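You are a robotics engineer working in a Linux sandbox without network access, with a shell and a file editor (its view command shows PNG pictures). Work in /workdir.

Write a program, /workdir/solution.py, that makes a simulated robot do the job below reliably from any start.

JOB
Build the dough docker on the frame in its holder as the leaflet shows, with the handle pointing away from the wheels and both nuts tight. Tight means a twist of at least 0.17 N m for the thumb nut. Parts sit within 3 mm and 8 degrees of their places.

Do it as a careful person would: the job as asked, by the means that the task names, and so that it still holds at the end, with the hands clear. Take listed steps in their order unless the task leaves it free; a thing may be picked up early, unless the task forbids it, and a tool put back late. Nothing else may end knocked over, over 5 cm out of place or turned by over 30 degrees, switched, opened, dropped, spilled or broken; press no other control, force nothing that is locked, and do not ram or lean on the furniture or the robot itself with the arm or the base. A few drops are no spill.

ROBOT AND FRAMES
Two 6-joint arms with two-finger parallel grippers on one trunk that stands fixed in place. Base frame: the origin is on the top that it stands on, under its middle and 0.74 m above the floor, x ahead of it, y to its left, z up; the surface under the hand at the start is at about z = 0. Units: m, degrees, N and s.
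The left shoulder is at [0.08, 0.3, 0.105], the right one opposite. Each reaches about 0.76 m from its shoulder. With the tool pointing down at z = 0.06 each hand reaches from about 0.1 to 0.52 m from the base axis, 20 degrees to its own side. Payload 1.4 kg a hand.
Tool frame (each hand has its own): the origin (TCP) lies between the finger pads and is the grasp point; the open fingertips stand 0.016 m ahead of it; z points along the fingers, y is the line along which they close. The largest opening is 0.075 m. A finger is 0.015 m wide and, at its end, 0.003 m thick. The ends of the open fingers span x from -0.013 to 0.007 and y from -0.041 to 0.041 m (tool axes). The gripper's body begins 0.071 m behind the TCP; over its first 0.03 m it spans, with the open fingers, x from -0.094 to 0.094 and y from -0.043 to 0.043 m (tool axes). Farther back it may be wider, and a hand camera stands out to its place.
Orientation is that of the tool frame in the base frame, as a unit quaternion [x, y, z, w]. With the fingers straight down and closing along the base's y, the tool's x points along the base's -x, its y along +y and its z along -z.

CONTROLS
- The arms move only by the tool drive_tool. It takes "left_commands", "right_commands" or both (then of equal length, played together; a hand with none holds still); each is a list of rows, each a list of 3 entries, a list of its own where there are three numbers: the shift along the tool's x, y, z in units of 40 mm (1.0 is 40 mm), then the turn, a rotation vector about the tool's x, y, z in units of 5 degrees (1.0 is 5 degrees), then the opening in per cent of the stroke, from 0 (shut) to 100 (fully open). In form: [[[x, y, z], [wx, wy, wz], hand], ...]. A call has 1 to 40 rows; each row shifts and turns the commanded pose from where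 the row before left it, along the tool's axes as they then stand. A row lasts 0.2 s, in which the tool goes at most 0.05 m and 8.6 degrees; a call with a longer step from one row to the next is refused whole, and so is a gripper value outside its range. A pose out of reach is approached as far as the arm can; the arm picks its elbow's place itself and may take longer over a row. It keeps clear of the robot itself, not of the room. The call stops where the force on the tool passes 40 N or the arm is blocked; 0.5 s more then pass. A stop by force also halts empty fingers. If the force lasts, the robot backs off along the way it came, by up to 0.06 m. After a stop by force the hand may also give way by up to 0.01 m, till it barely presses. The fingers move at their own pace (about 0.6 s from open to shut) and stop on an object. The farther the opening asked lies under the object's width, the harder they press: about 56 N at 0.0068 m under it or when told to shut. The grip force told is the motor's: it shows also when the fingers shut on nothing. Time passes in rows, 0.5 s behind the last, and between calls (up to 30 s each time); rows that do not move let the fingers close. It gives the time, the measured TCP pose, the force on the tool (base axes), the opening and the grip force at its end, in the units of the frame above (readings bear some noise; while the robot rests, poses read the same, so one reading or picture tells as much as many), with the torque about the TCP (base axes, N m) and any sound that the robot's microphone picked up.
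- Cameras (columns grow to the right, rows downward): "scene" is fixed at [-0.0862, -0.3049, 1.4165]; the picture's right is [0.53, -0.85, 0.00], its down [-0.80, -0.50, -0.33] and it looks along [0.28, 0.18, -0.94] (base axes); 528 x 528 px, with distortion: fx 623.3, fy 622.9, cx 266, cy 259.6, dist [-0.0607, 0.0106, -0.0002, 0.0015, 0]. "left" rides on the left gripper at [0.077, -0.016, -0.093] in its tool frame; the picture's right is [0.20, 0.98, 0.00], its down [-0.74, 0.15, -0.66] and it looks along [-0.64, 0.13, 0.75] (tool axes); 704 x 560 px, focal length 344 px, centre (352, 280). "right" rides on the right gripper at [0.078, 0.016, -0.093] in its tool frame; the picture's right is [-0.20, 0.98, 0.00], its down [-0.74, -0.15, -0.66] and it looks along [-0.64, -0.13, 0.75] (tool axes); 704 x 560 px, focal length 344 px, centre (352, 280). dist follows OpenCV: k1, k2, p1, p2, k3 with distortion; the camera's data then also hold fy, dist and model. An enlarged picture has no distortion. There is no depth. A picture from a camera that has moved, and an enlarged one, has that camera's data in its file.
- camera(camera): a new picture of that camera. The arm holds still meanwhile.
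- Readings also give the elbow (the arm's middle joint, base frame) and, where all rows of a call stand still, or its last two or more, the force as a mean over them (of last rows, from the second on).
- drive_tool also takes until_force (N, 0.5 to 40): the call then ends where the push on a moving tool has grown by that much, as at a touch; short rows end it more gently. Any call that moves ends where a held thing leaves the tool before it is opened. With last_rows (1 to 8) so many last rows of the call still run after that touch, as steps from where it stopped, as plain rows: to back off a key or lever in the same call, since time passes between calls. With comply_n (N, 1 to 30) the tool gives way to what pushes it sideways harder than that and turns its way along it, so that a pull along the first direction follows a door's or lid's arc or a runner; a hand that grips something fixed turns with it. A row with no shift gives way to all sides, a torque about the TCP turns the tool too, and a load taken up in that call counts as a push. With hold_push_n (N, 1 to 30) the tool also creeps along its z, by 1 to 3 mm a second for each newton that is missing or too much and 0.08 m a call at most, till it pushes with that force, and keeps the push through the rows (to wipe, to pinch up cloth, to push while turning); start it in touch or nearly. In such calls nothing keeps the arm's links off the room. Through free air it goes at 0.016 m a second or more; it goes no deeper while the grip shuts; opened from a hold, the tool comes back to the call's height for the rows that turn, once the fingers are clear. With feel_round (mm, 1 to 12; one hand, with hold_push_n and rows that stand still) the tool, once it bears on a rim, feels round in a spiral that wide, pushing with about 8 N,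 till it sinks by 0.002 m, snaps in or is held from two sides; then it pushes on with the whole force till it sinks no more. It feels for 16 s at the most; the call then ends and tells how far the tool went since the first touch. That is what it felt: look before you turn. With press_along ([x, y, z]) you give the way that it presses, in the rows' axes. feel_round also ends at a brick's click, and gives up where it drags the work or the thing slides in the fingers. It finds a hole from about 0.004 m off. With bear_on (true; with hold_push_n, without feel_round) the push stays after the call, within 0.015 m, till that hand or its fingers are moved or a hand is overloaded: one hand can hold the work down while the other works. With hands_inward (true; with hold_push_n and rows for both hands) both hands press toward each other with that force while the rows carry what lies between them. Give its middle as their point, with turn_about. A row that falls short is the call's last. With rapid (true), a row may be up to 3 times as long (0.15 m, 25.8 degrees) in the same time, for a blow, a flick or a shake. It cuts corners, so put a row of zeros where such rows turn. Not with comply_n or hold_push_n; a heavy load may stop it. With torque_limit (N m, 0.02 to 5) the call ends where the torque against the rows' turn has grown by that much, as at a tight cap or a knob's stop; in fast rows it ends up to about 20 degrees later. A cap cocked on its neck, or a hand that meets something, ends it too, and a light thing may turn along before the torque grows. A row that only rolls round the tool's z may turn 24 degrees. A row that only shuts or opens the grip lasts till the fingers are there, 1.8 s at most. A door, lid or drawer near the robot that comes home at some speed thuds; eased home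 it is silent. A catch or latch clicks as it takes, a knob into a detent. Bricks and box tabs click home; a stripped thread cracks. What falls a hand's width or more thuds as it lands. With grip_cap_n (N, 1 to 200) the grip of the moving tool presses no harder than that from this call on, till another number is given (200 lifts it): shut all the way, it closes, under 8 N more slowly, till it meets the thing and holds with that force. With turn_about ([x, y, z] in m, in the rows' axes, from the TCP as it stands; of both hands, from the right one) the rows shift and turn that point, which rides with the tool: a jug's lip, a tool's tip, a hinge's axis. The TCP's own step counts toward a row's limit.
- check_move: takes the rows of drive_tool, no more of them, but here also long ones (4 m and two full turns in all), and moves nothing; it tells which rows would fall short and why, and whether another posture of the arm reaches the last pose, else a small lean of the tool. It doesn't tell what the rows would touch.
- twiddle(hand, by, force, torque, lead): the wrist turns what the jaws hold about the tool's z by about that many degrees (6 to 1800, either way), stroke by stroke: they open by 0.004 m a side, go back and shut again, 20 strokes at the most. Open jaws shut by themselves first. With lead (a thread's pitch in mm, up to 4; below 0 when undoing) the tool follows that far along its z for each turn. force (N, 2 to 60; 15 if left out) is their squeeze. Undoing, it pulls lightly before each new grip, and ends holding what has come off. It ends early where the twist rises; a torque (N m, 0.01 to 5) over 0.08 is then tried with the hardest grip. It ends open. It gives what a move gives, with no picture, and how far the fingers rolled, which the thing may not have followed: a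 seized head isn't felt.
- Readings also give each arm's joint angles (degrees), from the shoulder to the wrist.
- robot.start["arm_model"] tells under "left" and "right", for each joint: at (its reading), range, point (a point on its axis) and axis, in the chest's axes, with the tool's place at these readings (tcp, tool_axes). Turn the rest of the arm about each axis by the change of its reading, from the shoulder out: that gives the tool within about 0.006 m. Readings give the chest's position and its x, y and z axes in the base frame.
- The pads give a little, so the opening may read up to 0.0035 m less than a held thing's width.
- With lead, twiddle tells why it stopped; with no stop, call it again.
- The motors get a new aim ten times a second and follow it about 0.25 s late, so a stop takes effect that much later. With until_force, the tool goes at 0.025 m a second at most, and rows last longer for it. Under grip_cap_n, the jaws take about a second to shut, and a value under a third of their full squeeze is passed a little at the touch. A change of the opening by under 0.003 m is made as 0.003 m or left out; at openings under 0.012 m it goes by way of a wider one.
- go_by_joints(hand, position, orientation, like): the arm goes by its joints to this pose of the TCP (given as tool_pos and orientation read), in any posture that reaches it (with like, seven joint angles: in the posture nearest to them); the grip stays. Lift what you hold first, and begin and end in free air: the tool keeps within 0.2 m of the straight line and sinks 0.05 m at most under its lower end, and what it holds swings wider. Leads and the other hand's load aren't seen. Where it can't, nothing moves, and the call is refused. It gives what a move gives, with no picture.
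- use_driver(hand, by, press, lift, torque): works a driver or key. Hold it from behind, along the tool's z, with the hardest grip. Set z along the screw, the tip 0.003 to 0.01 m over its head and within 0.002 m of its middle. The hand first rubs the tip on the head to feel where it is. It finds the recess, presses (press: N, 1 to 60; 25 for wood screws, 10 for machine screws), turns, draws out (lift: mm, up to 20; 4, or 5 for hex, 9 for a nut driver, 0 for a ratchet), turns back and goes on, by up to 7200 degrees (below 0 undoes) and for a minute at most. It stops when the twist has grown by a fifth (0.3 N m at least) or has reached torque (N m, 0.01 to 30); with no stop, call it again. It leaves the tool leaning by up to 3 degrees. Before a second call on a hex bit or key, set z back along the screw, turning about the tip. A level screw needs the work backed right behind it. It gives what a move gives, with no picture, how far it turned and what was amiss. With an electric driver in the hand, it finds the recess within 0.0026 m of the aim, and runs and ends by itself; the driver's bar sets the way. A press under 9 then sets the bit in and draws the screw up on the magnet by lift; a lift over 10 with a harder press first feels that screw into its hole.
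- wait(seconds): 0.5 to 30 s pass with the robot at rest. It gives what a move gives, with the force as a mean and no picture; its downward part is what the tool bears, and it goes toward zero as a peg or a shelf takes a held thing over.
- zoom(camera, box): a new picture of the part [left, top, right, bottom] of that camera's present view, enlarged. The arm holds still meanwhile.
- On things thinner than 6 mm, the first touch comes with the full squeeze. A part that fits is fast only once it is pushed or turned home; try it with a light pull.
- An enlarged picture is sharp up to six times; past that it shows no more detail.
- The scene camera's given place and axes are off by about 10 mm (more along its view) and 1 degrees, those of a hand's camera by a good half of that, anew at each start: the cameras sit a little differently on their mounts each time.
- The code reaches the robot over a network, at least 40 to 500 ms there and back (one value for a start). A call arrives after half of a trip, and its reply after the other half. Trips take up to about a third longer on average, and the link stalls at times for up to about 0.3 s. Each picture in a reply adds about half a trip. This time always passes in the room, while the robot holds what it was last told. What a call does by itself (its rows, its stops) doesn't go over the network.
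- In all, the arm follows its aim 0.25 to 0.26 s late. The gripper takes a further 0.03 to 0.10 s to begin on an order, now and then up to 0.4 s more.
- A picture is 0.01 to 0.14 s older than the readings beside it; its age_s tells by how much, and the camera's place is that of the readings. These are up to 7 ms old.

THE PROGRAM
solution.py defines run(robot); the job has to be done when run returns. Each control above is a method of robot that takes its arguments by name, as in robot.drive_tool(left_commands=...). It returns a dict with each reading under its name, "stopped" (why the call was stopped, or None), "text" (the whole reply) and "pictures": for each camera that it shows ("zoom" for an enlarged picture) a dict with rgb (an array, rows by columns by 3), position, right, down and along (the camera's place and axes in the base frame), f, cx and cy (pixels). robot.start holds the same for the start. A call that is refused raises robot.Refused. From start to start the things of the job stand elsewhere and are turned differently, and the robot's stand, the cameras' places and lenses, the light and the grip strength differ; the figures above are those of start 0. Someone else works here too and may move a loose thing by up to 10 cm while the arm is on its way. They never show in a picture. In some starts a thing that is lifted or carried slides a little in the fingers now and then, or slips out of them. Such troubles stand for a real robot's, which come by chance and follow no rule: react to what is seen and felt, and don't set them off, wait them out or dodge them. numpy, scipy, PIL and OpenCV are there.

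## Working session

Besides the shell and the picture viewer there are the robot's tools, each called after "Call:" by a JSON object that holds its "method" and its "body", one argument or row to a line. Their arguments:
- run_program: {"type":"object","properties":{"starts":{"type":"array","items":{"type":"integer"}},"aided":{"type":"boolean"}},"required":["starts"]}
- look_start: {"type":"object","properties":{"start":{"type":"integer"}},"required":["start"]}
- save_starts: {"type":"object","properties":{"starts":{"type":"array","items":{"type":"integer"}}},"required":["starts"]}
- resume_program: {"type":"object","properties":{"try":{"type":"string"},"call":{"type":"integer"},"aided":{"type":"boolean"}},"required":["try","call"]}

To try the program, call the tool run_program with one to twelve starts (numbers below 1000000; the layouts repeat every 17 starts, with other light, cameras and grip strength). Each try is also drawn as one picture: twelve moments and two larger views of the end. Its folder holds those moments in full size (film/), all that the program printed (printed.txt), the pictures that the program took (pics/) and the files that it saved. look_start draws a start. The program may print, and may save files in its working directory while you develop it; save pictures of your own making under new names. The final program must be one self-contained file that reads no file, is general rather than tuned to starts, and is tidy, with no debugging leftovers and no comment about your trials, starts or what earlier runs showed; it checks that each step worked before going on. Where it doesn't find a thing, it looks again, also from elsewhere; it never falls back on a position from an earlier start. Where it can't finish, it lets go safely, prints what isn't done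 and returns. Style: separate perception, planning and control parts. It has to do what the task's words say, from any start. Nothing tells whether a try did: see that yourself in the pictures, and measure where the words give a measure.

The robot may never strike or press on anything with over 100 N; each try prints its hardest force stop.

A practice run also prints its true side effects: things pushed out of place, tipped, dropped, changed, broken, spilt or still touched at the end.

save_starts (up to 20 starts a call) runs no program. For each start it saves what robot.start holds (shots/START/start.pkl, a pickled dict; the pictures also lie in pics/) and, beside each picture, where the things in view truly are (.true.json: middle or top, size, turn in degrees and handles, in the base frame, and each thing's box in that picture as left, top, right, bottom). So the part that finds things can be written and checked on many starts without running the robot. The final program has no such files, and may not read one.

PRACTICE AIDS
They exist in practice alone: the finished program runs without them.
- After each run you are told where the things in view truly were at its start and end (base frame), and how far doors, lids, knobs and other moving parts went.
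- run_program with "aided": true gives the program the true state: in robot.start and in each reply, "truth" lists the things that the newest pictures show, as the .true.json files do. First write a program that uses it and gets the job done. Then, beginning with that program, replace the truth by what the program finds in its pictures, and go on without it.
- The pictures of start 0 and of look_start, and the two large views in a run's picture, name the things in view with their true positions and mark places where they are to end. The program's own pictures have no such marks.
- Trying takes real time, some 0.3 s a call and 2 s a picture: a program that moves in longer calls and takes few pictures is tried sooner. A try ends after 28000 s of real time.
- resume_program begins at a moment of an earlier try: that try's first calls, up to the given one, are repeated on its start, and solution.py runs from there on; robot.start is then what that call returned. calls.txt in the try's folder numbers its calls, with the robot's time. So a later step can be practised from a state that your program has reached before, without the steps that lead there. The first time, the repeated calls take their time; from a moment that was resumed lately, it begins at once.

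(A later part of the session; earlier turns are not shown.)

View /tmp/s.png

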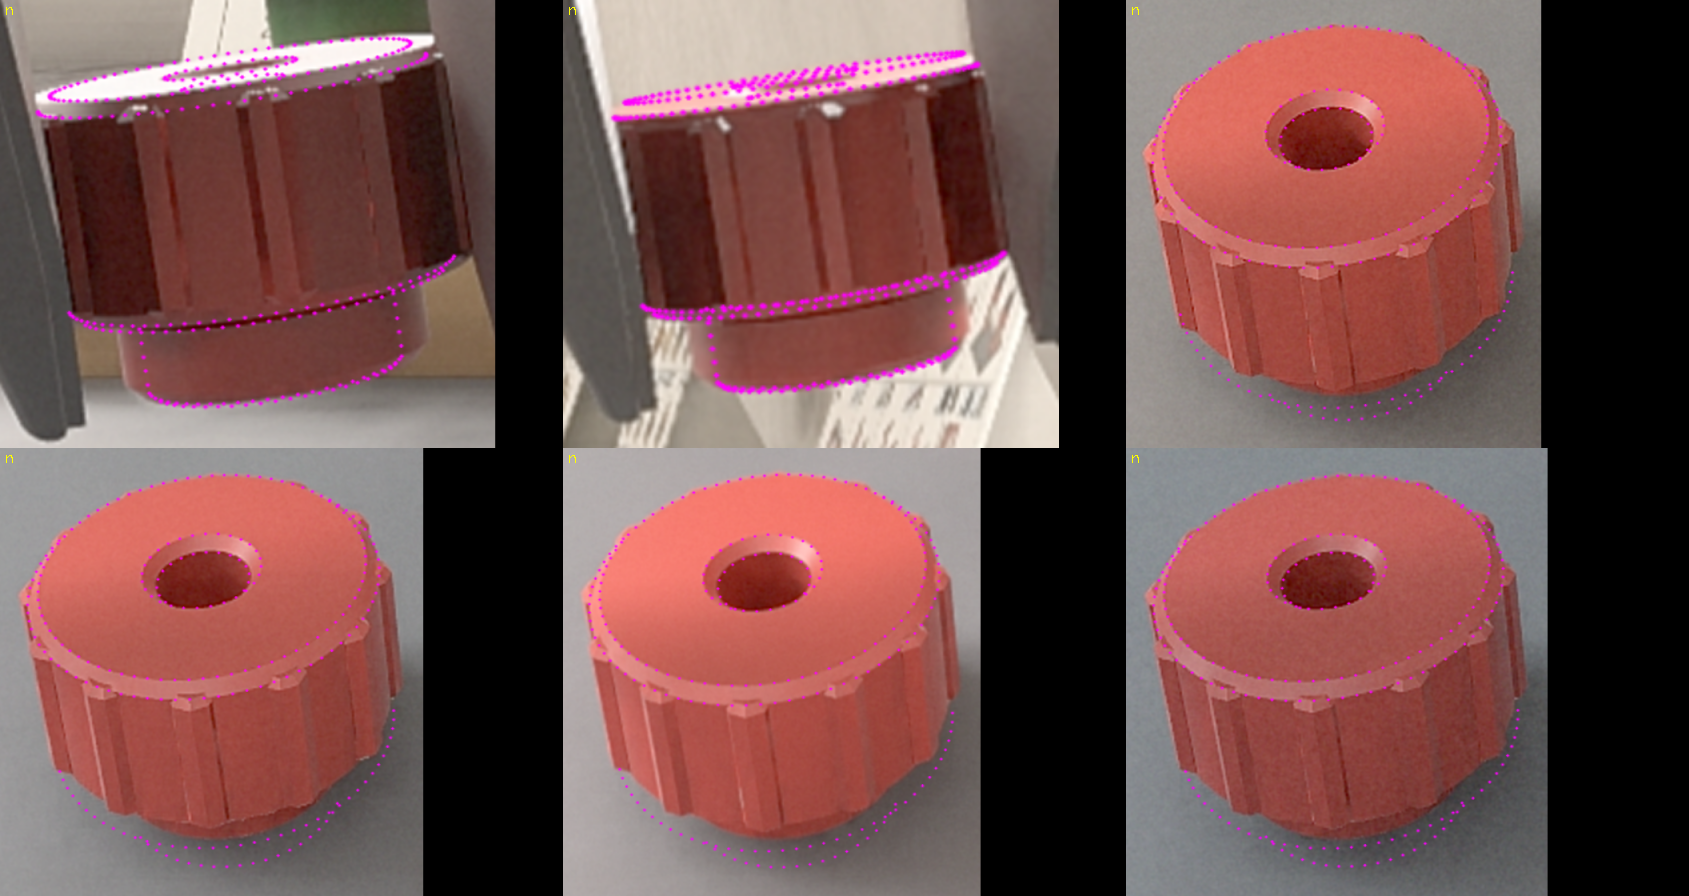

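```bash
cd /workdir/dev; ls; wc -l src/*.py; cat src/a_geometry.py src/b_shape.py
```

```text
build.py
campose.pkl
dims.py
dv.py
exp1.py
exp2.py
exp3.py
hook.py
kin0.py
lib0.py
show.py
src
t1.py
t10.py
t11.py
t12.py
t13.py
t14.py
t15.py
t16.py
t17.py
t18.py
t19.py
t2.py
t20.py
t21.py
t3.py
t4.py
t5.py
t6.py
t7.py
t8.py
t9.py
x1.py
x2.py
x3.py
x4.py
  108 src/a_geometry.py
  118 src/b_shape.py
  192 src/c_things.py
  181 src/d_fit.py
  205 src/e_arm.py
   32 src/f_scene.py
  291 src/g_plan.py
  118 src/h_hand.py
  176 src/i_job.py
 1421 total
import itertools
from dataclasses import dataclass, field
from functools import lru_cache

import cv2
import numpy as np
from scipy.optimize import least_squares
from scipy.spatial import ConvexHull
from scipy.spatial.transform import Rotation

cv2.setNumThreads(1)

# =============================================================================
# Geometry: poses are 4 x 4 matrices in metres, angles are in degrees
# =============================================================================
MM = 1e-3
UP = np.array([0.0, 0.0, 1.0])


def unit(v):
    return v / np.maximum(np.linalg.norm(v, axis=-1, keepdims=True), 1e-12)


def wrap(angle, period=360.0):
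    return (angle + period / 2) % period - period / 2


def direction(angle):
    """Level unit vector with that heading."""
    a = np.radians(angle)
    return np.stack([np.cos(a), np.sin(a), np.zeros_like(a)], axis=-1)


def heading_of(v):
    return np.degrees(np.arctan2(v[..., 1], v[..., 0]))


def angle_between(a, b):
    return np.degrees(np.arccos(np.clip(np.sum(unit(a) * unit(b), axis=-1), -1, 1)))


def pose(position=(0, 0, 0), rotation=np.eye(3)):
    T = np.eye(4)
    T[:3, :3], T[:3, 3] = rotation, position
    return T


def turn(rotation_vector):
    return Rotation.from_rotvec(np.radians(rotation_vector)).as_matrix()


def turn_vector(rotation):
    return np.degrees(Rotation.from_matrix(rotation).as_rotvec())


def upright(position, yaw=0.0):
    return pose(position, turn(UP * yaw))


def inverse(T):
    return pose(-T[:3, :3].T @ T[:3, 3], T[:3, :3].T)


def carried(T, points):
    return np.asarray(points) @ T[:3, :3].T + T[:3, 3]


def shifted(T, shift):
    return pose(T[:3, 3] + shift, T[:3, :3])


def raised(T, height):
    return shifted(T, UP * height)


def turned_about(T, point, rotation):
    return pose(point + rotation @ (T[:3, 3] - point), rotation @ T[:3, :3])


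def shortest_turn(a, b):
    """The least rotation that takes direction a to direction b."""
    return turn(unit(np.cross(a, b)) * angle_between(a, b))


def blend(A, B, share):
    rotation = A[:3, :3] @ turn(share * turn_vector(A[:3, :3].T @ B[:3, :3]))
    return pose(A[:3, 3] + share * (B[:3, 3] - A[:3, 3]), rotation)


def distance(A, B):
    return float(np.linalg.norm(A[:3, 3] - B[:3, 3]))


def turn_between(A, B):
    return float(np.linalg.norm(turn_vector(A[:3, :3].T @ B[:3, :3])))


def yaw_of(T):
    return float(heading_of(T[:3, 0]))


def lean_of(T):
    return float(angle_between(T[:3, 2], UP))


def box_corners(low, high):
    return np.array(list(itertools.product(*zip(low, high))), float)


# =============================================================================
# Perception: edge models of the things
# =============================================================================
class Shape:
    """The edges of a rigid thing, and the convex solids that can hide edges.

    It is built in millimetres and kept in metres.
    """

    def __init__(self):
        self.creases = np.zeros((0, 4, 3))   # point, tangent, normals of both faces
        self.rods = np.zeros((0, 8))         # point on the axis, axis, radius, taper
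        self.solids = []                     # rows of outward normal and offset

    def crease(self, points, tangents, face_a, face_b):
        rows = np.stack(np.broadcast_arrays(points * MM, tangents, face_a, face_b), axis=1)
        self.creases = np.concatenate([self.creases, rows])

    def line(self, a, b, face_a, face_b, step=1.5):
        a, b = np.array(a, float), np.array(b, float)
        count = max(2, round(np.linalg.norm(b - a) / step))
        shares = (np.arange(count)[:, None] + 0.5) / count
        self.crease(a + shares * (b - a), unit(b - a), np.array(face_a, float), np.array(face_b, float))

    def rod(self, a, b, radius_a, radius_b, step=1.5):
        """A cylinder or cone, whose outline depends on where it is seen from."""
        a, b = np.array(a, float), np.array(b, float)
        length = np.linalg.norm(b - a)
        count = max(2, round(length / step))
        shares = (np.arange(count)[:, None] + 0.5) / count
        rows = np.hstack([(a + shares * (b - a)) * MM, np.tile(unit(b - a), (count, 1)),
                          (radius_a + shares * (radius_b - radius_a)) * MM,
                          np.full((count, 1), (radius_b - radius_a) / length)])
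        self.rods = np.concatenate([self.rods, rows])

    def solid(self, corners):
        planes = ConvexHull(np.asarray(corners) * MM).equations
        self.solids.append(np.unique(planes.round(7), axis=0))

    def drum(self, radius, bottom, top, centre=(0, 0, 0)):
        rim = centre + radius * direction(np.arange(0, 360, 22.5))
        self.solid(np.vstack([rim + UP * bottom, rim + UP * top]))

    def lathe(self, profile, step=1.5):
        """A turned surface about z; its (radius, height) corners run up the outside and in over the top."""
        profile = np.array(profile, float)
        runs = unit(np.diff(profile, axis=0))
        for corner, before, after in zip(profile[1:-1], runs[:-1], runs[1:]):
            out = direction(np.linspace(0, 360, max(16, round(6.3 * corner[0] / step)), endpoint=False))
            self.crease(corner[0] * out + UP * corner[1], np.cross(UP, out),
                        before[1] * out - before[0] * UP, after[1] * out - after[0] * UP)
        for low, high in zip(profile[:-1], profile[1:]):
            if high[1] - low[1] > 2:
                self.rod(UP * low[1], UP * high[1], low[0], high[0], step)

    def block(self, low, high, step=1.5, rounding=0.0):
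        """A box; its rounded edges lie a little inside the sharp ones."""
        for along in range(3):
            i, j = (along + 1) % 3, (along + 2) % 3
            for si, sj in itertools.product((-1, 1), repeat=2):
                a, b = np.array(low, float), np.array(high, float)
                a[i] = b[i] = (high if si > 0 else low)[i] - 0.3 * si * rounding
                a[j] = b[j] = (high if sj > 0 else low)[j] - 0.3 * sj * rounding
                self.line(a, b, si * np.eye(3)[i], sj * np.eye(3)[j], step)
        self.solid(box_corners(np.add(low, 0.3 * rounding), np.subtract(high, 0.3 * rounding)))

    def add(self, other, T=np.eye(4), edges=True):
        """Takes in another shape at pose T; without its edges it only hides things."""
        R, p = T[:3, :3], T[:3, 3]
        if edges:
            creases = other.creases @ R.T
            creases[:, 0] += p
            rods = np.hstack([carried(T, other.rods[:, :3]), other.rods[:, 3:6] @ R.T, other.rods[:, 6:]])
            self.creases = np.concatenate([self.creases, creases])
            self.rods = np.concatenate([self.rods, rods])
        for planes in other.solids:
            normals = planes[:, :3] @ R.T
            self.solids.append(np.column_stack([normals, planes[:, 3] - normals @ p]))
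        return self

    def edges(self, eye):
        """Points and tangents of all edges for that eye, and which of them face it."""
        points, tangents, face_a, face_b = self.creases.transpose(1, 0, 2)
        sight = unit(eye - points)
        facing = np.maximum(np.sum(face_a * sight, 1), np.sum(face_b * sight, 1)) > 0.02
        centre, axis, radius, taper = np.split(self.rods, [3, 6, 7], axis=1)
        along = np.sum((eye - centre) * axis, 1, keepdims=True)
        across = eye - centre - along * axis
        cosine = (radius + taper * along) / np.linalg.norm(across, axis=1, keepdims=True)
        across, sine = unit(across), np.sqrt(np.clip(1 - cosine ** 2, 0, 1))
        points, tangents, facing = [points], [tangents], [facing]
        for side in (-1, 1):
            out = cosine * across + side * sine * np.cross(axis, across)
            points.append(centre + radius * out)
            tangents.append(unit(axis + taper * out))
            facing.append(np.abs(cosine[:, 0]) < 0.9)
        return np.concatenate(points), np.concatenate(tangents), np.concatenate(facing)

    def hides(self, points, eye):
        """Which of the points lie behind one of the solids."""
        hidden = np.zeros(len(points), bool)
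        for planes in self.solids:
            start = points @ planes[:, :3].T + planes[:, 3] + 0.25 * MM
            rate = (eye - points) @ planes[:, :3].T
            crossing = -start / np.where(np.abs(rate) < 1e-12, 1e-12, rate)
            enter = np.where(rate < 0, crossing, 0.0).max(1)
            leave = np.where(rate >= 0, crossing, 1.0).min(1)
            hidden |= np.maximum(enter, 0) < np.minimum(leave, 1)
        return hidden

    def outline(self, eye):
        """Points and tangents of the edges that the eye sees."""
        points, tangents, facing = self.edges(eye)
        points, tangents = points[facing], tangents[facing]
        seen = ~self.hides(points, eye)
        return points[seen], tangents[seen]
```

```bash
cd /workdir/dev; cat src/c_things.py src/d_fit.py
```

```text
# =============================================================================
# The things of the job (millimetres); each stands on its origin, its bore along z
# =============================================================================
ROUND_POST, SQUARE_POST = -26.0, 26.0     # along the frame's x
PLATE_TOP, SHOULDER, STUD_TOP = 21.0, 133.0, 150.0
REST_HEIGHT = 12.0                        # of the block that the top link lies on
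LEAFLET_WIDTH, LEAFLET_LENGTH, LEAFLET_LEAN = 420.0, 325.0, 36.0


@dataclass(frozen=True)
class Solid:
    """What the planner keeps clear of: a box whose sides are widened by a radius."""
    pose: np.ndarray
    half: np.ndarray
    radius: float = 0.0

    def at(self, T):
        return Solid(T @ self.pose, self.half, self.radius)

    def distances(self, points):
        out = np.abs((points - self.pose[:3, 3]) @ self.pose[:3, :3]) - self.half
        side = np.hypot(np.maximum(out[..., 0], 0), np.maximum(out[..., 1], 0)) - self.radius
        ends = out[..., 2]
        return np.hypot(np.maximum(side, 0), np.maximum(ends, 0)) + np.minimum(np.maximum(side, ends), 0)


def box(low, high):
    return Solid(pose(np.add(low, high) / 2 * MM), np.subtract(high, low) / 2 * MM)


def cylinder(radius, bottom, top, x=0.0):
    return Solid(pose((x * MM, 0, (bottom + top) / 2 * MM)), UP * (top - bottom) / 2 * MM, radius * MM)


def tube_shape(radius, height, bore, chamfer=0.8):
    shape = Shape()
    shape.lathe([(0, 0), (radius - chamfer, 0), (radius, chamfer), (radius, height - chamfer),
                 (radius - chamfer, height), (bore + chamfer, height), (bore, height - chamfer), (bore, 0)], 1.2)
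    shape.drum(radius - 0.4, 0, height - chamfer)
    return shape


def wheel_shape(spikes=True):
    shape = tube_shape(17.95, 14, 6.25)
    for out in direction(np.arange(0.0, 360 * spikes, 36)):
        side = np.cross(UP, out)
        shape.rod(18.5 * out + 7 * UP, 27.2 * out + 7 * UP, 2.46, 1.47, 2)
        shape.line(28 * out + 7 * UP - 0.6 * side, 28 * out + 7 * UP + 0.6 * side, UP, out)
    return shape


def nut_shape():
    shape = Shape()
    shape.lathe([(0, 0), (7.5, 0), (7.5, 4.5), (11.5, 4.5), (11.5, 5.5)], 1)
    shape.lathe([(11.3, 15.4), (11.3, 16.4), (10.7, 17), (3.6, 17), (2.8, 16.2), (2.8, 0)], 0.8)
    shape.rod(5.5 * UP, 15.5 * UP, 11.8, 11.8, 0.8)
    shape.drum(11.3, 4.5, 16.4)
    return shape


def handle_shape():
    shape = Shape()
    shape.block((-13.85, -13, 0), (17.8, 13, 26), 1.2, 1.5)
    for out in direction(np.arange(0.0, 360, 90)):
        side = 4.5 * np.cross(UP, out)
        shape.line(4.9 * out - side + 26 * UP, 4.9 * out + side + 26 * UP, UP, UP, 0.8)
    wood = Shape()
    wood.lathe([(11.3, 18), (12.85, 19.5), (12.85, 121.8), (10.8, 123.9), (0, 123.9)], 2)
    wood.drum(12.5, 19.5, 121.8)
    return shape.add(wood, pose(13 * MM * UP, turn([0, 90, 0])))


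def link_shape():
    shape = Shape()
    shape.block((-40, -14, 0), (40, 14, 8), 1.5, 0.4)
    hole = Shape()
    hole.lathe([(4.6, 8), (3.6, 8), (3.6, 0)], 0.8)
    for x in (ROUND_POST, SQUARE_POST):
        shape.add(hole, pose((x * MM, 0, 0)))
    return shape


def frame_shape():
    shape = Shape()
    shape.block((-39.85, -13.85, 13), (39.85, 13.85, 20.8), 2)
    shape.block((SQUARE_POST - 4.1, -4.1, PLATE_TOP), (SQUARE_POST + 4.1, 4.1, SHOULDER - 0.3), 1.5, 1.3)
    post = Shape()
    post.lathe([(5.91, PLATE_TOP), (5.91, SHOULDER - 1.3), (4.7, SHOULDER - 0.1), (2.93, SHOULDER - 0.1),
                (2.93, SHOULDER)], 1.5)
    post.drum(5.9, PLATE_TOP, SHOULDER - 1.3)
    shape.add(post, pose((ROUND_POST * MM, 0, 0)))
    stud = Shape()
    stud.lathe([(2.92, SHOULDER + 0.5), (2.9, STUD_TOP - 1), (1.9, STUD_TOP), (0, STUD_TOP)], 0.8)
    stud.drum(2.9, SHOULDER, STUD_TOP - 1)
    for x in (ROUND_POST, SQUARE_POST):
        shape.add(stud, pose((x * MM, 0, 0)))
    return shape


def holder_shape():
    shape = Shape()
    shape.block((-65.15, -40.15, 0), (65.15, 40.15, 20.25), 3, 1)
    return shape


@lru_cache(maxsize=32)
def finger_shape(opening):
    """Both fingers in the tool's axes at that opening (mm)."""
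    shape = Shape()
    x, y, z = np.eye(3)
    for out in (y, -y):
        def at(*corner):
            return corner[0] * x + (opening / 2 + corner[1]) * out + corner[2] * z
        shape.line(at(7, 1.8, 15), at(7.7, 6.4, -13.3), x, out, 1)
        shape.line(at(7.7, 6.4, -13.3), at(8.2, 20.5, -48), x, out, 1.5)
        shape.line(at(7, 0, 15), at(7.7, 0.4, -13.3), x, -out, 1)
        shape.line(at(7.7, 0.4, -13.3), at(8.2, 2.5, -48), x, -out, 3)
        shape.line(at(-7.4, 0, 16), at(6, 0, 16), -out, z, 1)
        shape.line(at(-7.4, 0, 15.5), at(-40, 1, -25), -out, -x, 1.5)
        shape.line(at(6.7, 0.6, 15.7), at(6.7, 1.2, 15.7), x, z, 0.4)
        knee = [(7.7, 0.6, -13.3), (7.7, 6.4, -13.3), (-30, 0.8, -13.3), (-30, 6.4, -13.3)]
        shape.solid([at(*c) for c in knee + [(7, 0, 16), (7, 1.8, 16), (-7.4, 0, 16), (-7.4, 1.8, 16)]])
        shape.solid([at(*c) for c in knee + [(8.2, 2.8, -48), (8.2, 20.5, -48), (-55, 4.5, -48), (-55, 20.5, -48)]])
    shape.solid(box_corners((-95, -55, -90), (12, 55, -48)))
    return shape


@dataclass(frozen=True, eq=False)
class Kind:
    name: str
    shape: Shape
    height: float
    width: float          # where the fingers take it
    solids: tuple
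    spin: float           # the least turn about z that leaves it alike; 0 if any does
    sites: tuple          # where it is taken: x of the grip, height of the fingers' lowest corner


WHEEL = Kind("wheel", wheel_shape(), 14, 36, (cylinder(18, 0, 14), cylinder(28.5, 4.5, 9.5)), 36, ((0, 7.0),))
RING = Kind("spacer ring", tube_shape(11.45, 10, 6.3), 10, 23, (cylinder(11.5, 0, 10),), 0, ((0, 1.8),))
SLEEVE = Kind("sleeve", tube_shape(11.4, 43, 5.95), 43, 23, (cylinder(11.5, 0, 43),), 0, ((0, 16.0), (0, 28.0)))
NUT = Kind("thumb nut", nut_shape(), 17, 23.5, (cylinder(12, 0, 17),), 0, ((0, 5.0),))
HANDLE = Kind("handle", handle_shape(), 26, 26, (box((-14, -13, 0), (124, 13, 26)),), 360,
              ((2, 5.0), (2, 13.0), (32, 3.0), (48, 3.0)))
LINK = Kind("top link", link_shape(), 8, 28, (box((-40, -14, 0), (40, 14, 8)),), 180, ((0, 1.5),))
STOCK = {WHEEL: 5, RING: 4, SLEEVE: 2, HANDLE: 1, LINK: 1, NUT: 2}

FRAME, HOLDER = frame_shape(), holder_shape()
FRAME_IN_HOLDER = Shape().add(FRAME).add(HOLDER)
HUB = wheel_shape(spikes=False)


@dataclass(eq=False)
class Thing:
    kind: Kind
    pose: np.ndarray

    @property
    def middle(self):
        return carried(self.pose, self.kind.solids[0].pose[:3, 3])

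    def solids(self):
        return [solid.at(self.pose) for solid in self.kind.solids]


@dataclass(frozen=True)
class Step:
    """One step of the leaflet: the part, and where its origin ends on the frame."""
    kind: Kind
    x: float
    z: float

    @property
    def seat(self):
        return pose((self.x * MM, 0, self.z * MM))

    def __str__(self):
        place = {ROUND_POST: "the round post", SQUARE_POST: "the square post"}.get(self.x, "both studs")
        return f"{self.kind.name} on {place}, {self.z - PLATE_TOP:.0f} mm up"


def leaflet_steps():
    steps = []
    for x, kinds in ((ROUND_POST, [WHEEL] + [RING, WHEEL] * 4), (SQUARE_POST, [SLEEVE, HANDLE, SLEEVE])):
        z = PLATE_TOP
        for kind in kinds:
            steps.append(Step(kind, x, z))
            z += kind.height
    return steps + [Step(LINK, 0.0, SHOULDER)] + [Step(NUT, x, SHOULDER + LINK.height)
                                                  for x in (ROUND_POST, SQUARE_POST)]


# =============================================================================
# Perception: fitting edge models to pictures
# =============================================================================
class Picture:
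    """One picture with its camera's lens; points are given in the camera's axes."""

    def __init__(self, rgb, focal, centre):
        self.rgb, self.focal, self.centre = rgb, focal, np.array(centre, float)
        self.size = np.array(rgb.shape[1::-1])
        self._slopes, self._reduced = None, {}

    @classmethod
    def of(cls, data):
        return cls(np.asarray(data["rgb"]), data["f"], (data["cx"] - 0.5, data["cy"] - 0.5))

    def reduced(self, factor):
        """The same view with about that many times fewer pixels across."""
        factor = 2 ** (round(2 * np.log2(factor)) / 2)
        if factor <= 1:
            return self
        if factor not in self._reduced:
            rgb = cv2.resize(self.rgb, None, fx=1 / factor, fy=1 / factor, interpolation=cv2.INTER_AREA)
            self._reduced[factor] = Picture(rgb, self.focal / factor, (self.centre + 0.5) / factor - 0.5)
        return self._reduced[factor]

    def project(self, points):
        return self.centre + self.focal * points[..., :2] / np.maximum(points[..., 2:], 1e-3)

    def rays(self, pixels):
        flat = (np.asarray(pixels, float) - self.centre) / self.focal
        return np.concatenate([flat, np.ones_like(flat[..., :1])], axis=-1)

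    def contains(self, pixels, margin=3):
        return np.all((pixels > margin) & (pixels < self.size - 1 - margin), axis=-1)

    def slopes(self):
        """Structure tensor of the log colours, in units of the picture's own grain."""
        if self._slopes is None:
            image = cv2.GaussianBlur(np.log(self.rgb.astype(np.float32) + 40), (0, 0), 0.9)
            gx = cv2.Scharr(image, cv2.CV_32F, 1, 0, scale=1 / 32)
            gy = cv2.Scharr(image, cv2.CV_32F, 0, 1, scale=1 / 32)
            tensor = np.dstack([np.sum(gx * gx, 2), np.sum(gx * gy, 2), np.sum(gy * gy, 2)])
            grain = np.percentile(tensor[::4, ::4, 0] + tensor[::4, ::4, 2], 35)
            self._slopes = tensor / np.float32(8 * grain + 0.012 ** 2)
        return self._slopes

    def contrast(self, pixels, normals):
        """How strong an edge with each row's normal is at that row's pixels."""
        tensor = cv2.remap(self.slopes(), pixels.astype(np.float32), None, cv2.INTER_LINEAR)
        nx, ny = normals[:, :1].astype(np.float32), normals[:, 1:].astype(np.float32)
        across = nx * nx * tensor[..., 0] + 2 * nx * ny * tensor[..., 1] + ny * ny * tensor[..., 2]
        along = tensor[..., 0] + tensor[..., 2] - across
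        return np.sqrt(np.maximum(across - 4 * along, 0))

    def crossings(self, pixels, normals, reach):
        """Edges met along each normal: their distances in pixels and how sure each is."""
        steps = np.arange(-reach - 1, reach + 2)
        profile = self.contrast(pixels[:, None] + steps[None, :, None] * normals[:, None], normals)
        before, here, after = profile[:, :-2], profile[:, 1:-1], profile[:, 2:]
        peak = (here > before) & (here >= after)
        offsets = steps[1:-1] + 0.5 * (after - before) / np.maximum(2 * here - before - after, 1e-6) * peak
        return offsets, peak * here ** 2 / (1 + here ** 2)


@dataclass
class View:
    """Pictures taken from one place, and the solids in front of the camera (in its axes)."""
    pictures: list
    blind: Shape = field(default_factory=Shape)

    def behind(self, shape, T):
        """The same view with one more thing that hides edges."""
        return View(self.pictures, Shape().add(self.blind).add(shape, T, edges=False))

    def coarse(self, T, pixels_per_mm):
        """Its sharpest picture that holds the place, reduced to about that scale there."""
        place = T[:3, 3]
        picture = max(self.pictures, key=lambda p: p.focal if p.contains(p.project(place), 20) else -p.focal)
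        return View([picture.reduced(picture.focal * MM / max(place[2], 0.03) / pixels_per_mm)], self.blind)

    def edges(self, shape, T):
        """The shape's visible edge points and their normals, each in the sharpest picture that holds it."""
        points, tangents = shape.outline(inverse(T)[:3, 3])
        points, tangents = carried(T, points), tangents @ T[:3, :3].T
        free = (points[:, 2] > 0.02) & ~self.blind.hides(points, np.zeros(3))
        for picture in sorted(self.pictures, key=lambda p: -p.focal):
            mine = free & picture.contains(picture.project(points))
            free &= ~mine
            if mine.any():
                run = unit(tangents[mine, :2] - points[mine, :2] * tangents[mine, 2:] / points[mine, 2:])
                yield picture, points[mine], np.column_stack([-run[:, 1], run[:, 0]])


@dataclass
class Fit:
    pose: np.ndarray        # of the shape in the camera's axes
    support: float          # the share of its visible edges that the pictures show
    count: int              # how many edge points were in view
    weights: np.ndarray     # how firmly they fix its shift and turn, in its own axes


def trust(shift, tilt, spin):
    """Weights for a pose believed to within that shift (m), tilt of its z axis and spin about it."""
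    spread = np.concatenate([np.broadcast_to(shift, 3), np.radians([*np.broadcast_to(tilt, 2), spin])])
    return np.diag(spread ** -2.0)


def drift(belief, T):
    """Shift and turn (radians) from the believed pose to T, in T's axes."""
    return np.concatenate([(T[:3, 3] - belief[:3, 3]) @ T[:3, :3],
                           np.radians(turn_vector(belief[:3, :3].T @ T[:3, :3]))])


def support_of(shape, view, T, slack=1.0):
    """How well the pictures show the shape's edges at pose T, and how many are in view."""
    found = [np.zeros(0)]
    for picture, points, normals in view.edges(shape, T):
        offsets, sureness = picture.crossings(picture.project(points), normals, int(2 * slack + 1))
        found.append((sureness * np.exp(-0.5 * (offsets / slack) ** 2)).max(1))
    found = np.concatenate(found)
    return float(found.sum() / (len(found) + 10)), len(found)


def refine(shape, view, start, belief, weights, blurs=(3, 2, 1.4, 1, 0.8)):
    """Slides the shape onto the nearest edges, held loosely to the believed pose.

    The blurs (pixels) tell how far an edge may lie from the shape in each round.
    """
    T, firmness = start, weights
    for blur in blurs:
        rows, offsets, sureness = [], [], []
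        for picture, points, normals in view.edges(shape, T):
            found = picture.crossings(picture.project(points), normals, int(2.5 * blur + 1))
            depth = points[:, 2:]
            pull = picture.focal / depth * np.column_stack([normals, -np.sum(normals * points[:, :2] / depth, 1)])
            rows.append(np.hstack([pull, np.cross(points - T[:3, 3], pull)]).reshape(-1, 3) @ T[:3, :3])
            offsets.append(found[0])
            sureness.append(found[1])
        if not rows:
            break
        rows, offsets, sureness = np.vstack(rows).reshape(-1, 6), np.vstack(offsets), np.vstack(sureness)
        held = weights @ drift(belief, T)
        step = np.zeros(6)
        for _ in range(4):
            match = sureness * np.exp(-0.5 * ((offsets - (rows @ step)[:, None]) / blur) ** 2)
            match /= (match.sum(1, keepdims=True) + 0.25) * blur ** 2 * max(1.0, len(rows) / 100)
            firmness = (rows.T * match.sum(1)) @ rows + weights
            step = np.linalg.solve(firmness, rows.T @ np.sum(match * offsets, 1) - held)
        T = T @ pose(step[:3], turn(np.degrees(step[3:])))
    return Fit(T, *support_of(shape, view, T), firmness)


def sweep(shape, view, guess, reach, keep):
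    """Tries the guessed pose at all shifts across the view, up to reach (m); the best with their scores."""
    found = []
    for picture, points, normals in view.edges(shape, guess):
        middle, every = points.mean(0), max(1, len(points) // 120)
        span = min(40, int(reach * picture.focal / middle[2]) + 1)
        steps = np.arange(-span, span + 1.0)
        shifts = np.stack(np.meshgrid(steps, steps), axis=-1).reshape(-1, 2)
        contrast = picture.contrast(picture.project(points[::every])[:, None] + shifts, normals[::every])
        score = np.sum(contrast / (1.5 + contrast), 0) / (len(contrast) + 10)
        score = score.reshape(len(steps), -1)
        peaks = np.flatnonzero(score >= cv2.dilate(score, np.ones((5, 5), np.uint8)))
        for index in peaks[np.argsort(-score.flat[peaks])[:keep]]:
            goal = picture.rays(picture.project(middle) + shifts[index]) * middle[2]
            found.append((score.flat[index], shifted(guess, goal - middle)))
    return found


def locate(shape, view, guesses, weights, reach, scale=1.5, keep=3):
    """The best fit within reach (m) of any of the guessed poses, each of which is trusted by those weights."""
    coarse = view.coarse(guesses[0], scale)
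    starts = [(score, T, guess) for guess in guesses for score, T in sweep(shape, coarse, guess, reach, keep)]
    best = Fit(guesses[0], 0.0, 0, weights)
    for _, T, guess in sorted(starts, key=lambda start: -start[0])[:keep]:
        T = refine(shape, coarse, T, guess, weights, (2, 1.4, 1)).pose
        best = max(best, refine(shape, view, T, guess, weights), key=lambda fit: fit.support)
    return best
```

```bash
cd /workdir/dev; cat src/e_arm.py src/f_scene.py
```

```text
# =============================================================================
# The arms: kinematics, and the errors of their readings
# =============================================================================
UPPER_ARM, FOREARM, WRIST, FOREARM_BEND = 0.264, 0.2522, 0.0739, np.radians(13.75)
TCP_FROM_WRIST = np.array([0.044, 0.0, 0.1664])
JOINT_LOW = np.array([-148.0, -88, 30, -88, -88, -118])
JOINT_HIGH = np.array([148.0, 118, 175, 88, 88, 118])
MAX_OPENING = 75.0


def spun(axis, angles):
    """Rotations about one of the base axes by all the angles (radians)."""
    R = np.zeros(np.shape(angles) + (3, 3))
    i, j = (axis + 1) % 3, (axis + 2) % 3
    R[..., axis, axis] = 1
    R[..., i, i] = R[..., j, j] = np.cos(angles)
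    R[..., j, i], R[..., i, j] = np.sin(angles), -np.sin(angles)
    return R


def tool_pose(position, heading, tilt):
    """The tool leaning by tilt from straight down, its fingertips toward the heading."""
    return pose(position, spun(2, np.radians(heading)) @ spun(1, np.radians(180 - tilt)))


def camera_pose(picture):
    left, _, right = np.linalg.svd(np.column_stack([picture[k] for k in ("right", "down", "along")]))
    return pose(picture["position"], left @ right)


def read_pose(reply, side):
    return pose(reply[f"{side}_tool_pos"], Rotation.from_quat(reply[f"{side}_orientation"]).as_matrix())


class Arm:
    """Joint angles are those read; the tool truly stands where they and their errors put it.

    All methods also take stacks of joint angles or poses.
    """

    def __init__(self, side, start):
        self.side = side
        points = np.array(start["arm_model"][side]["point"]) + start["chest position"]
        self.base = np.append(points[0, :2], points[1, 2])
        self.shoulder_lead = np.linalg.norm(points[1, :2] - points[0, :2])
        self.outward = np.sign(self.base[1])
        reading = read_pose(start, side)
        self.home = self.read_joints(reading)
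        self.lens = Picture.of(start["pictures"][side])
        self.read_mount = inverse(reading) @ camera_pose(start["pictures"][side])
        self.mount = self.read_mount
        self.set_errors(np.zeros(12))

    def set_errors(self, errors):
        """Joint offsets, a shift of the whole arm (mm) and a turn of the camera about the TCP."""
        self.errors = errors
        self.shift = errors[6:9] * MM + (self.reading(self.home) - self.reading(self.home + errors[:6]))[:3, 3]
        self.camera_turn = pose(rotation=turn(errors[9:]))

    def bones(self, joints):
        """Shoulder, elbow, end of the forearm and wrist."""
        swing, lift, elbow, nod = np.moveaxis(np.radians(joints), -1, 0)[:4]
        out = direction(np.degrees(swing))
        points = [self.base + self.shoulder_lead * out]
        for length, angle in ((UPPER_ARM, lift), (FOREARM, lift + elbow - FOREARM_BEND), (WRIST, lift + elbow + nod)):
            points.append(points[-1] + length * (np.sin(angle)[..., None] * out + np.cos(angle)[..., None] * UP))
        return points

    def reading(self, joints):
        """The tool's pose as the robot reads it."""
        swing, lift, elbow, nod, sway, roll = np.moveaxis(np.radians(joints), -1, 0)
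        T = np.zeros(swing.shape + (4, 4))
        T[..., :3, :3] = spun(2, swing) @ spun(1, lift + elbow + nod) @ spun(0, -sway) @ spun(2, roll)
        T[..., :3, 3] = self.bones(joints)[-1] + T[..., :3, :3] @ TCP_FROM_WRIST
        T[..., 3, 3] = 1
        return T

    def read_joints(self, T):
        """The joint angles that give this reading; NaN where it is out of reach."""
        wrist = T[..., :3, 3] - T[..., :3, :3] @ TCP_FROM_WRIST - self.base
        swing = np.arctan2(wrist[..., 1], wrist[..., 0])
        R = spun(2, -swing) @ T[..., :3, :3]
        pitch = np.arctan2(R[..., 0, 2], R[..., 2, 2]) % (2 * np.pi)
        sway = np.arcsin(np.clip(R[..., 1, 2], -1, 1))
        roll = np.arctan2(R[..., 1, 0], R[..., 1, 1])
        out = np.hypot(wrist[..., 0], wrist[..., 1]) - self.shoulder_lead - WRIST * np.sin(pitch)
        up = wrist[..., 2] - WRIST * np.cos(pitch)
        cosine = (out ** 2 + up ** 2 - UPPER_ARM ** 2 - FOREARM ** 2) / (2 * UPPER_ARM * FOREARM)
        bend = np.arccos(np.where(np.abs(cosine) < 1, cosine, np.nan))
        lift = np.arctan2(out, up) - np.arctan2(FOREARM * np.sin(bend), UPPER_ARM + FOREARM * np.cos(bend))
        elbow = bend + FOREARM_BEND
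        return np.degrees(np.stack([swing, lift, elbow, pitch - lift - elbow, sway, roll], axis=-1))

    @staticmethod
    def sag(joints):
        """How far the arm's own weight bends it beyond its readings."""
        _, lift, elbow, nod, sway, _ = np.moveaxis(np.radians(joints), -1, 0)
        pitch = lift + elbow + nod
        hand = np.sin(pitch) * (0.15 * np.cos(sway) + 0.012)
        whole = hand + 0.325 * np.sin(lift + elbow - FOREARM_BEND) + 0.47 * np.sin(lift)
        return np.stack([0 * hand, whole, 0 * hand, 5.5 * hand, 0.3 * np.cos(pitch) * np.sin(sway), 0 * hand], axis=-1)

    def true_joints(self, joints):
        return joints + self.errors[:6] + self.sag(joints) - self.sag(self.home)

    def tool(self, joints):
        """Where the tool truly is."""
        T = self.reading(self.true_joints(joints))
        T[..., :3, 3] += self.shift
        return T

    def camera(self, joints):
        return self.tool(joints) @ self.camera_in_tool

    @property
    def camera_in_tool(self):
        return self.camera_turn @ self.mount

    def joints_for(self, T):
        """The readings at which the tool is truly at T."""
        T = np.array(T)
        T[..., :3, 3] -= self.shift
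        true = self.read_joints(T)
        near = 2 * true - self.true_joints(true)
        return near + true - self.true_joints(near)

    @staticmethod
    def slack(joints):
        """Degrees left to the nearest joint limit; negative out of reach."""
        return np.nan_to_num(np.minimum(joints - JOINT_LOW, JOINT_HIGH - joints).min(-1), nan=-90)


@dataclass
class Shot:
    """A view from a hand camera, with the readings that it was taken at."""
    arm: Arm
    joints: np.ndarray
    view: View

    @property
    def camera(self):
        return self.arm.camera(self.joints)

    def seen(self, T):
        """A pose in the base frame as the camera should see it."""
        return inverse(self.camera) @ T

    def doubt(self, seen, shift=0.7 * MM, twist=0.3):
        """Covariance of such a pose, in its own axes, if the hand is off by that much."""
        lever = carried(inverse(self.arm.camera_in_tool @ seen), np.zeros(3))
        spread = np.eye(6)
        spread[:3, 3:] = -np.cross(lever, np.eye(3))
        return spread @ np.linalg.inv(trust(shift, twist, twist)) @ spread.T


# =============================================================================
# Perception: calibration
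# =============================================================================
def fit_mount(arm, shut, others):
    """Finds where the camera sits from its views of the fingers: one shut, and others by their openings."""
    belief = inverse(arm.read_mount)
    weights = trust(6 * MM, 0.4, 0.4)
    guesses = [shifted(belief, UP * depth * MM) for depth in range(-18, 19, 4)]
    best = Fit(belief, 0.0, 0, weights)
    starts = [start for guess in guesses for start in sweep(finger_shape(0), shut.coarse(belief, 1.4), guess, 16 * MM, 6)]
    for _, T in sorted(starts, key=lambda start: -start[0])[:6]:
        for blur in (5, 4, 3, 2, 1.5, 1, 1):
            fits = [refine(finger_shape(opening), view, T, belief, weights / (len(others) + 1), (blur,))
                    for opening, view in [(0, shut), *others.items()]]
            firmness = sum(fit.weights for fit in fits)
            step = np.linalg.solve(firmness, sum(fit.weights @ drift(T, fit.pose) for fit in fits))
            T = T @ pose(step[:3], turn(np.degrees(step[3:])))
        found = Fit(T, np.mean([fit.support for fit in fits]), 0, firmness)
        best = max(best, found, key=lambda fit: fit.support)
    return best


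class Calibration:
    """Works out the errors of both arms, and the holder's place, from sightings of the frame in it."""
    SPREAD = np.array([0.5, 0.35, 0.5, 2.6, 1.6, 2.4, 1.0, 1.0, 1.0, 0.45, 0.3, 0.2])

    def __init__(self, arms):
        self.arms, self.sightings, self.place = arms, [], None

    @property
    def holder(self):
        return upright(np.append(self.place[:2] * MM, 0), self.place[2])

    def add(self, shot, fit):
        if self.place is None:
            first = shot.camera @ fit.pose
            self.place = np.append(first[:2, 3] / MM, yaw_of(first))
        doubt = np.linalg.inv(fit.weights) + shot.doubt(fit.pose)
        self.sightings.append((shot, fit.pose, np.linalg.cholesky(np.linalg.inv(doubt)).T))
        start = np.concatenate([self.place] + [arm.errors for arm in self.arms])
        self._misfit(least_squares(self._misfit, start, loss="soft_l1", f_scale=2.0, ftol=1e-4).x)

    def _misfit(self, values):
        self.place = values[:3]
        for arm, errors in zip(self.arms, values[3:].reshape(-1, 12)):
            arm.set_errors(errors)
        return np.concatenate([arm.errors / self.SPREAD for arm in self.arms]
                              + [root @ drift(shot.seen(self.holder), seen) for shot, seen, root in self.sightings])


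# =============================================================================
# Perception: what is known of the table
# =============================================================================
class Scene:
    def __init__(self):
        self.holder = self.frame = self.leaflet = self.rest = None
        self.loose, self.mounted = [], []

    def things(self):
        return self.loose + self.mounted

    def furniture(self):
        """The leaflet, and all behind it."""
        if self.leaflet is None:
            return []
        depth = LEAFLET_LENGTH * np.sin(np.radians(LEAFLET_LEAN))
        board = box((0, -LEAFLET_WIDTH / 2, 0), (120, LEAFLET_WIDTH / 2, LEAFLET_LENGTH))
        return [board.at(self.leaflet @ pose(rotation=turn([0, LEAFLET_LEAN, 0]))),
                box((depth, -1500, 0), (depth + 500, 1500, 1000)).at(self.leaflet)]

    def fixtures(self):
        solids = []
        if self.holder is not None:
            solids += [box((-65, -40, 0), (65, 40, PLATE_TOP)).at(self.holder),
                       box((-86, -12, 0), (86, 12, 7)).at(self.holder)]
            solids += [cylinder(radius, 0, top, x).at(self.frame) for x in (ROUND_POST, SQUARE_POST)
                       for radius, top in ((6, SHOULDER), (3, STUD_TOP))]
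        if self.rest is not None:
            solids += [box((-29, -17, 0), (29, 17, REST_HEIGHT)).at(self.rest), box((-50, -12, 0), (50, 12, 6)).at(self.rest)]
        return solids
```

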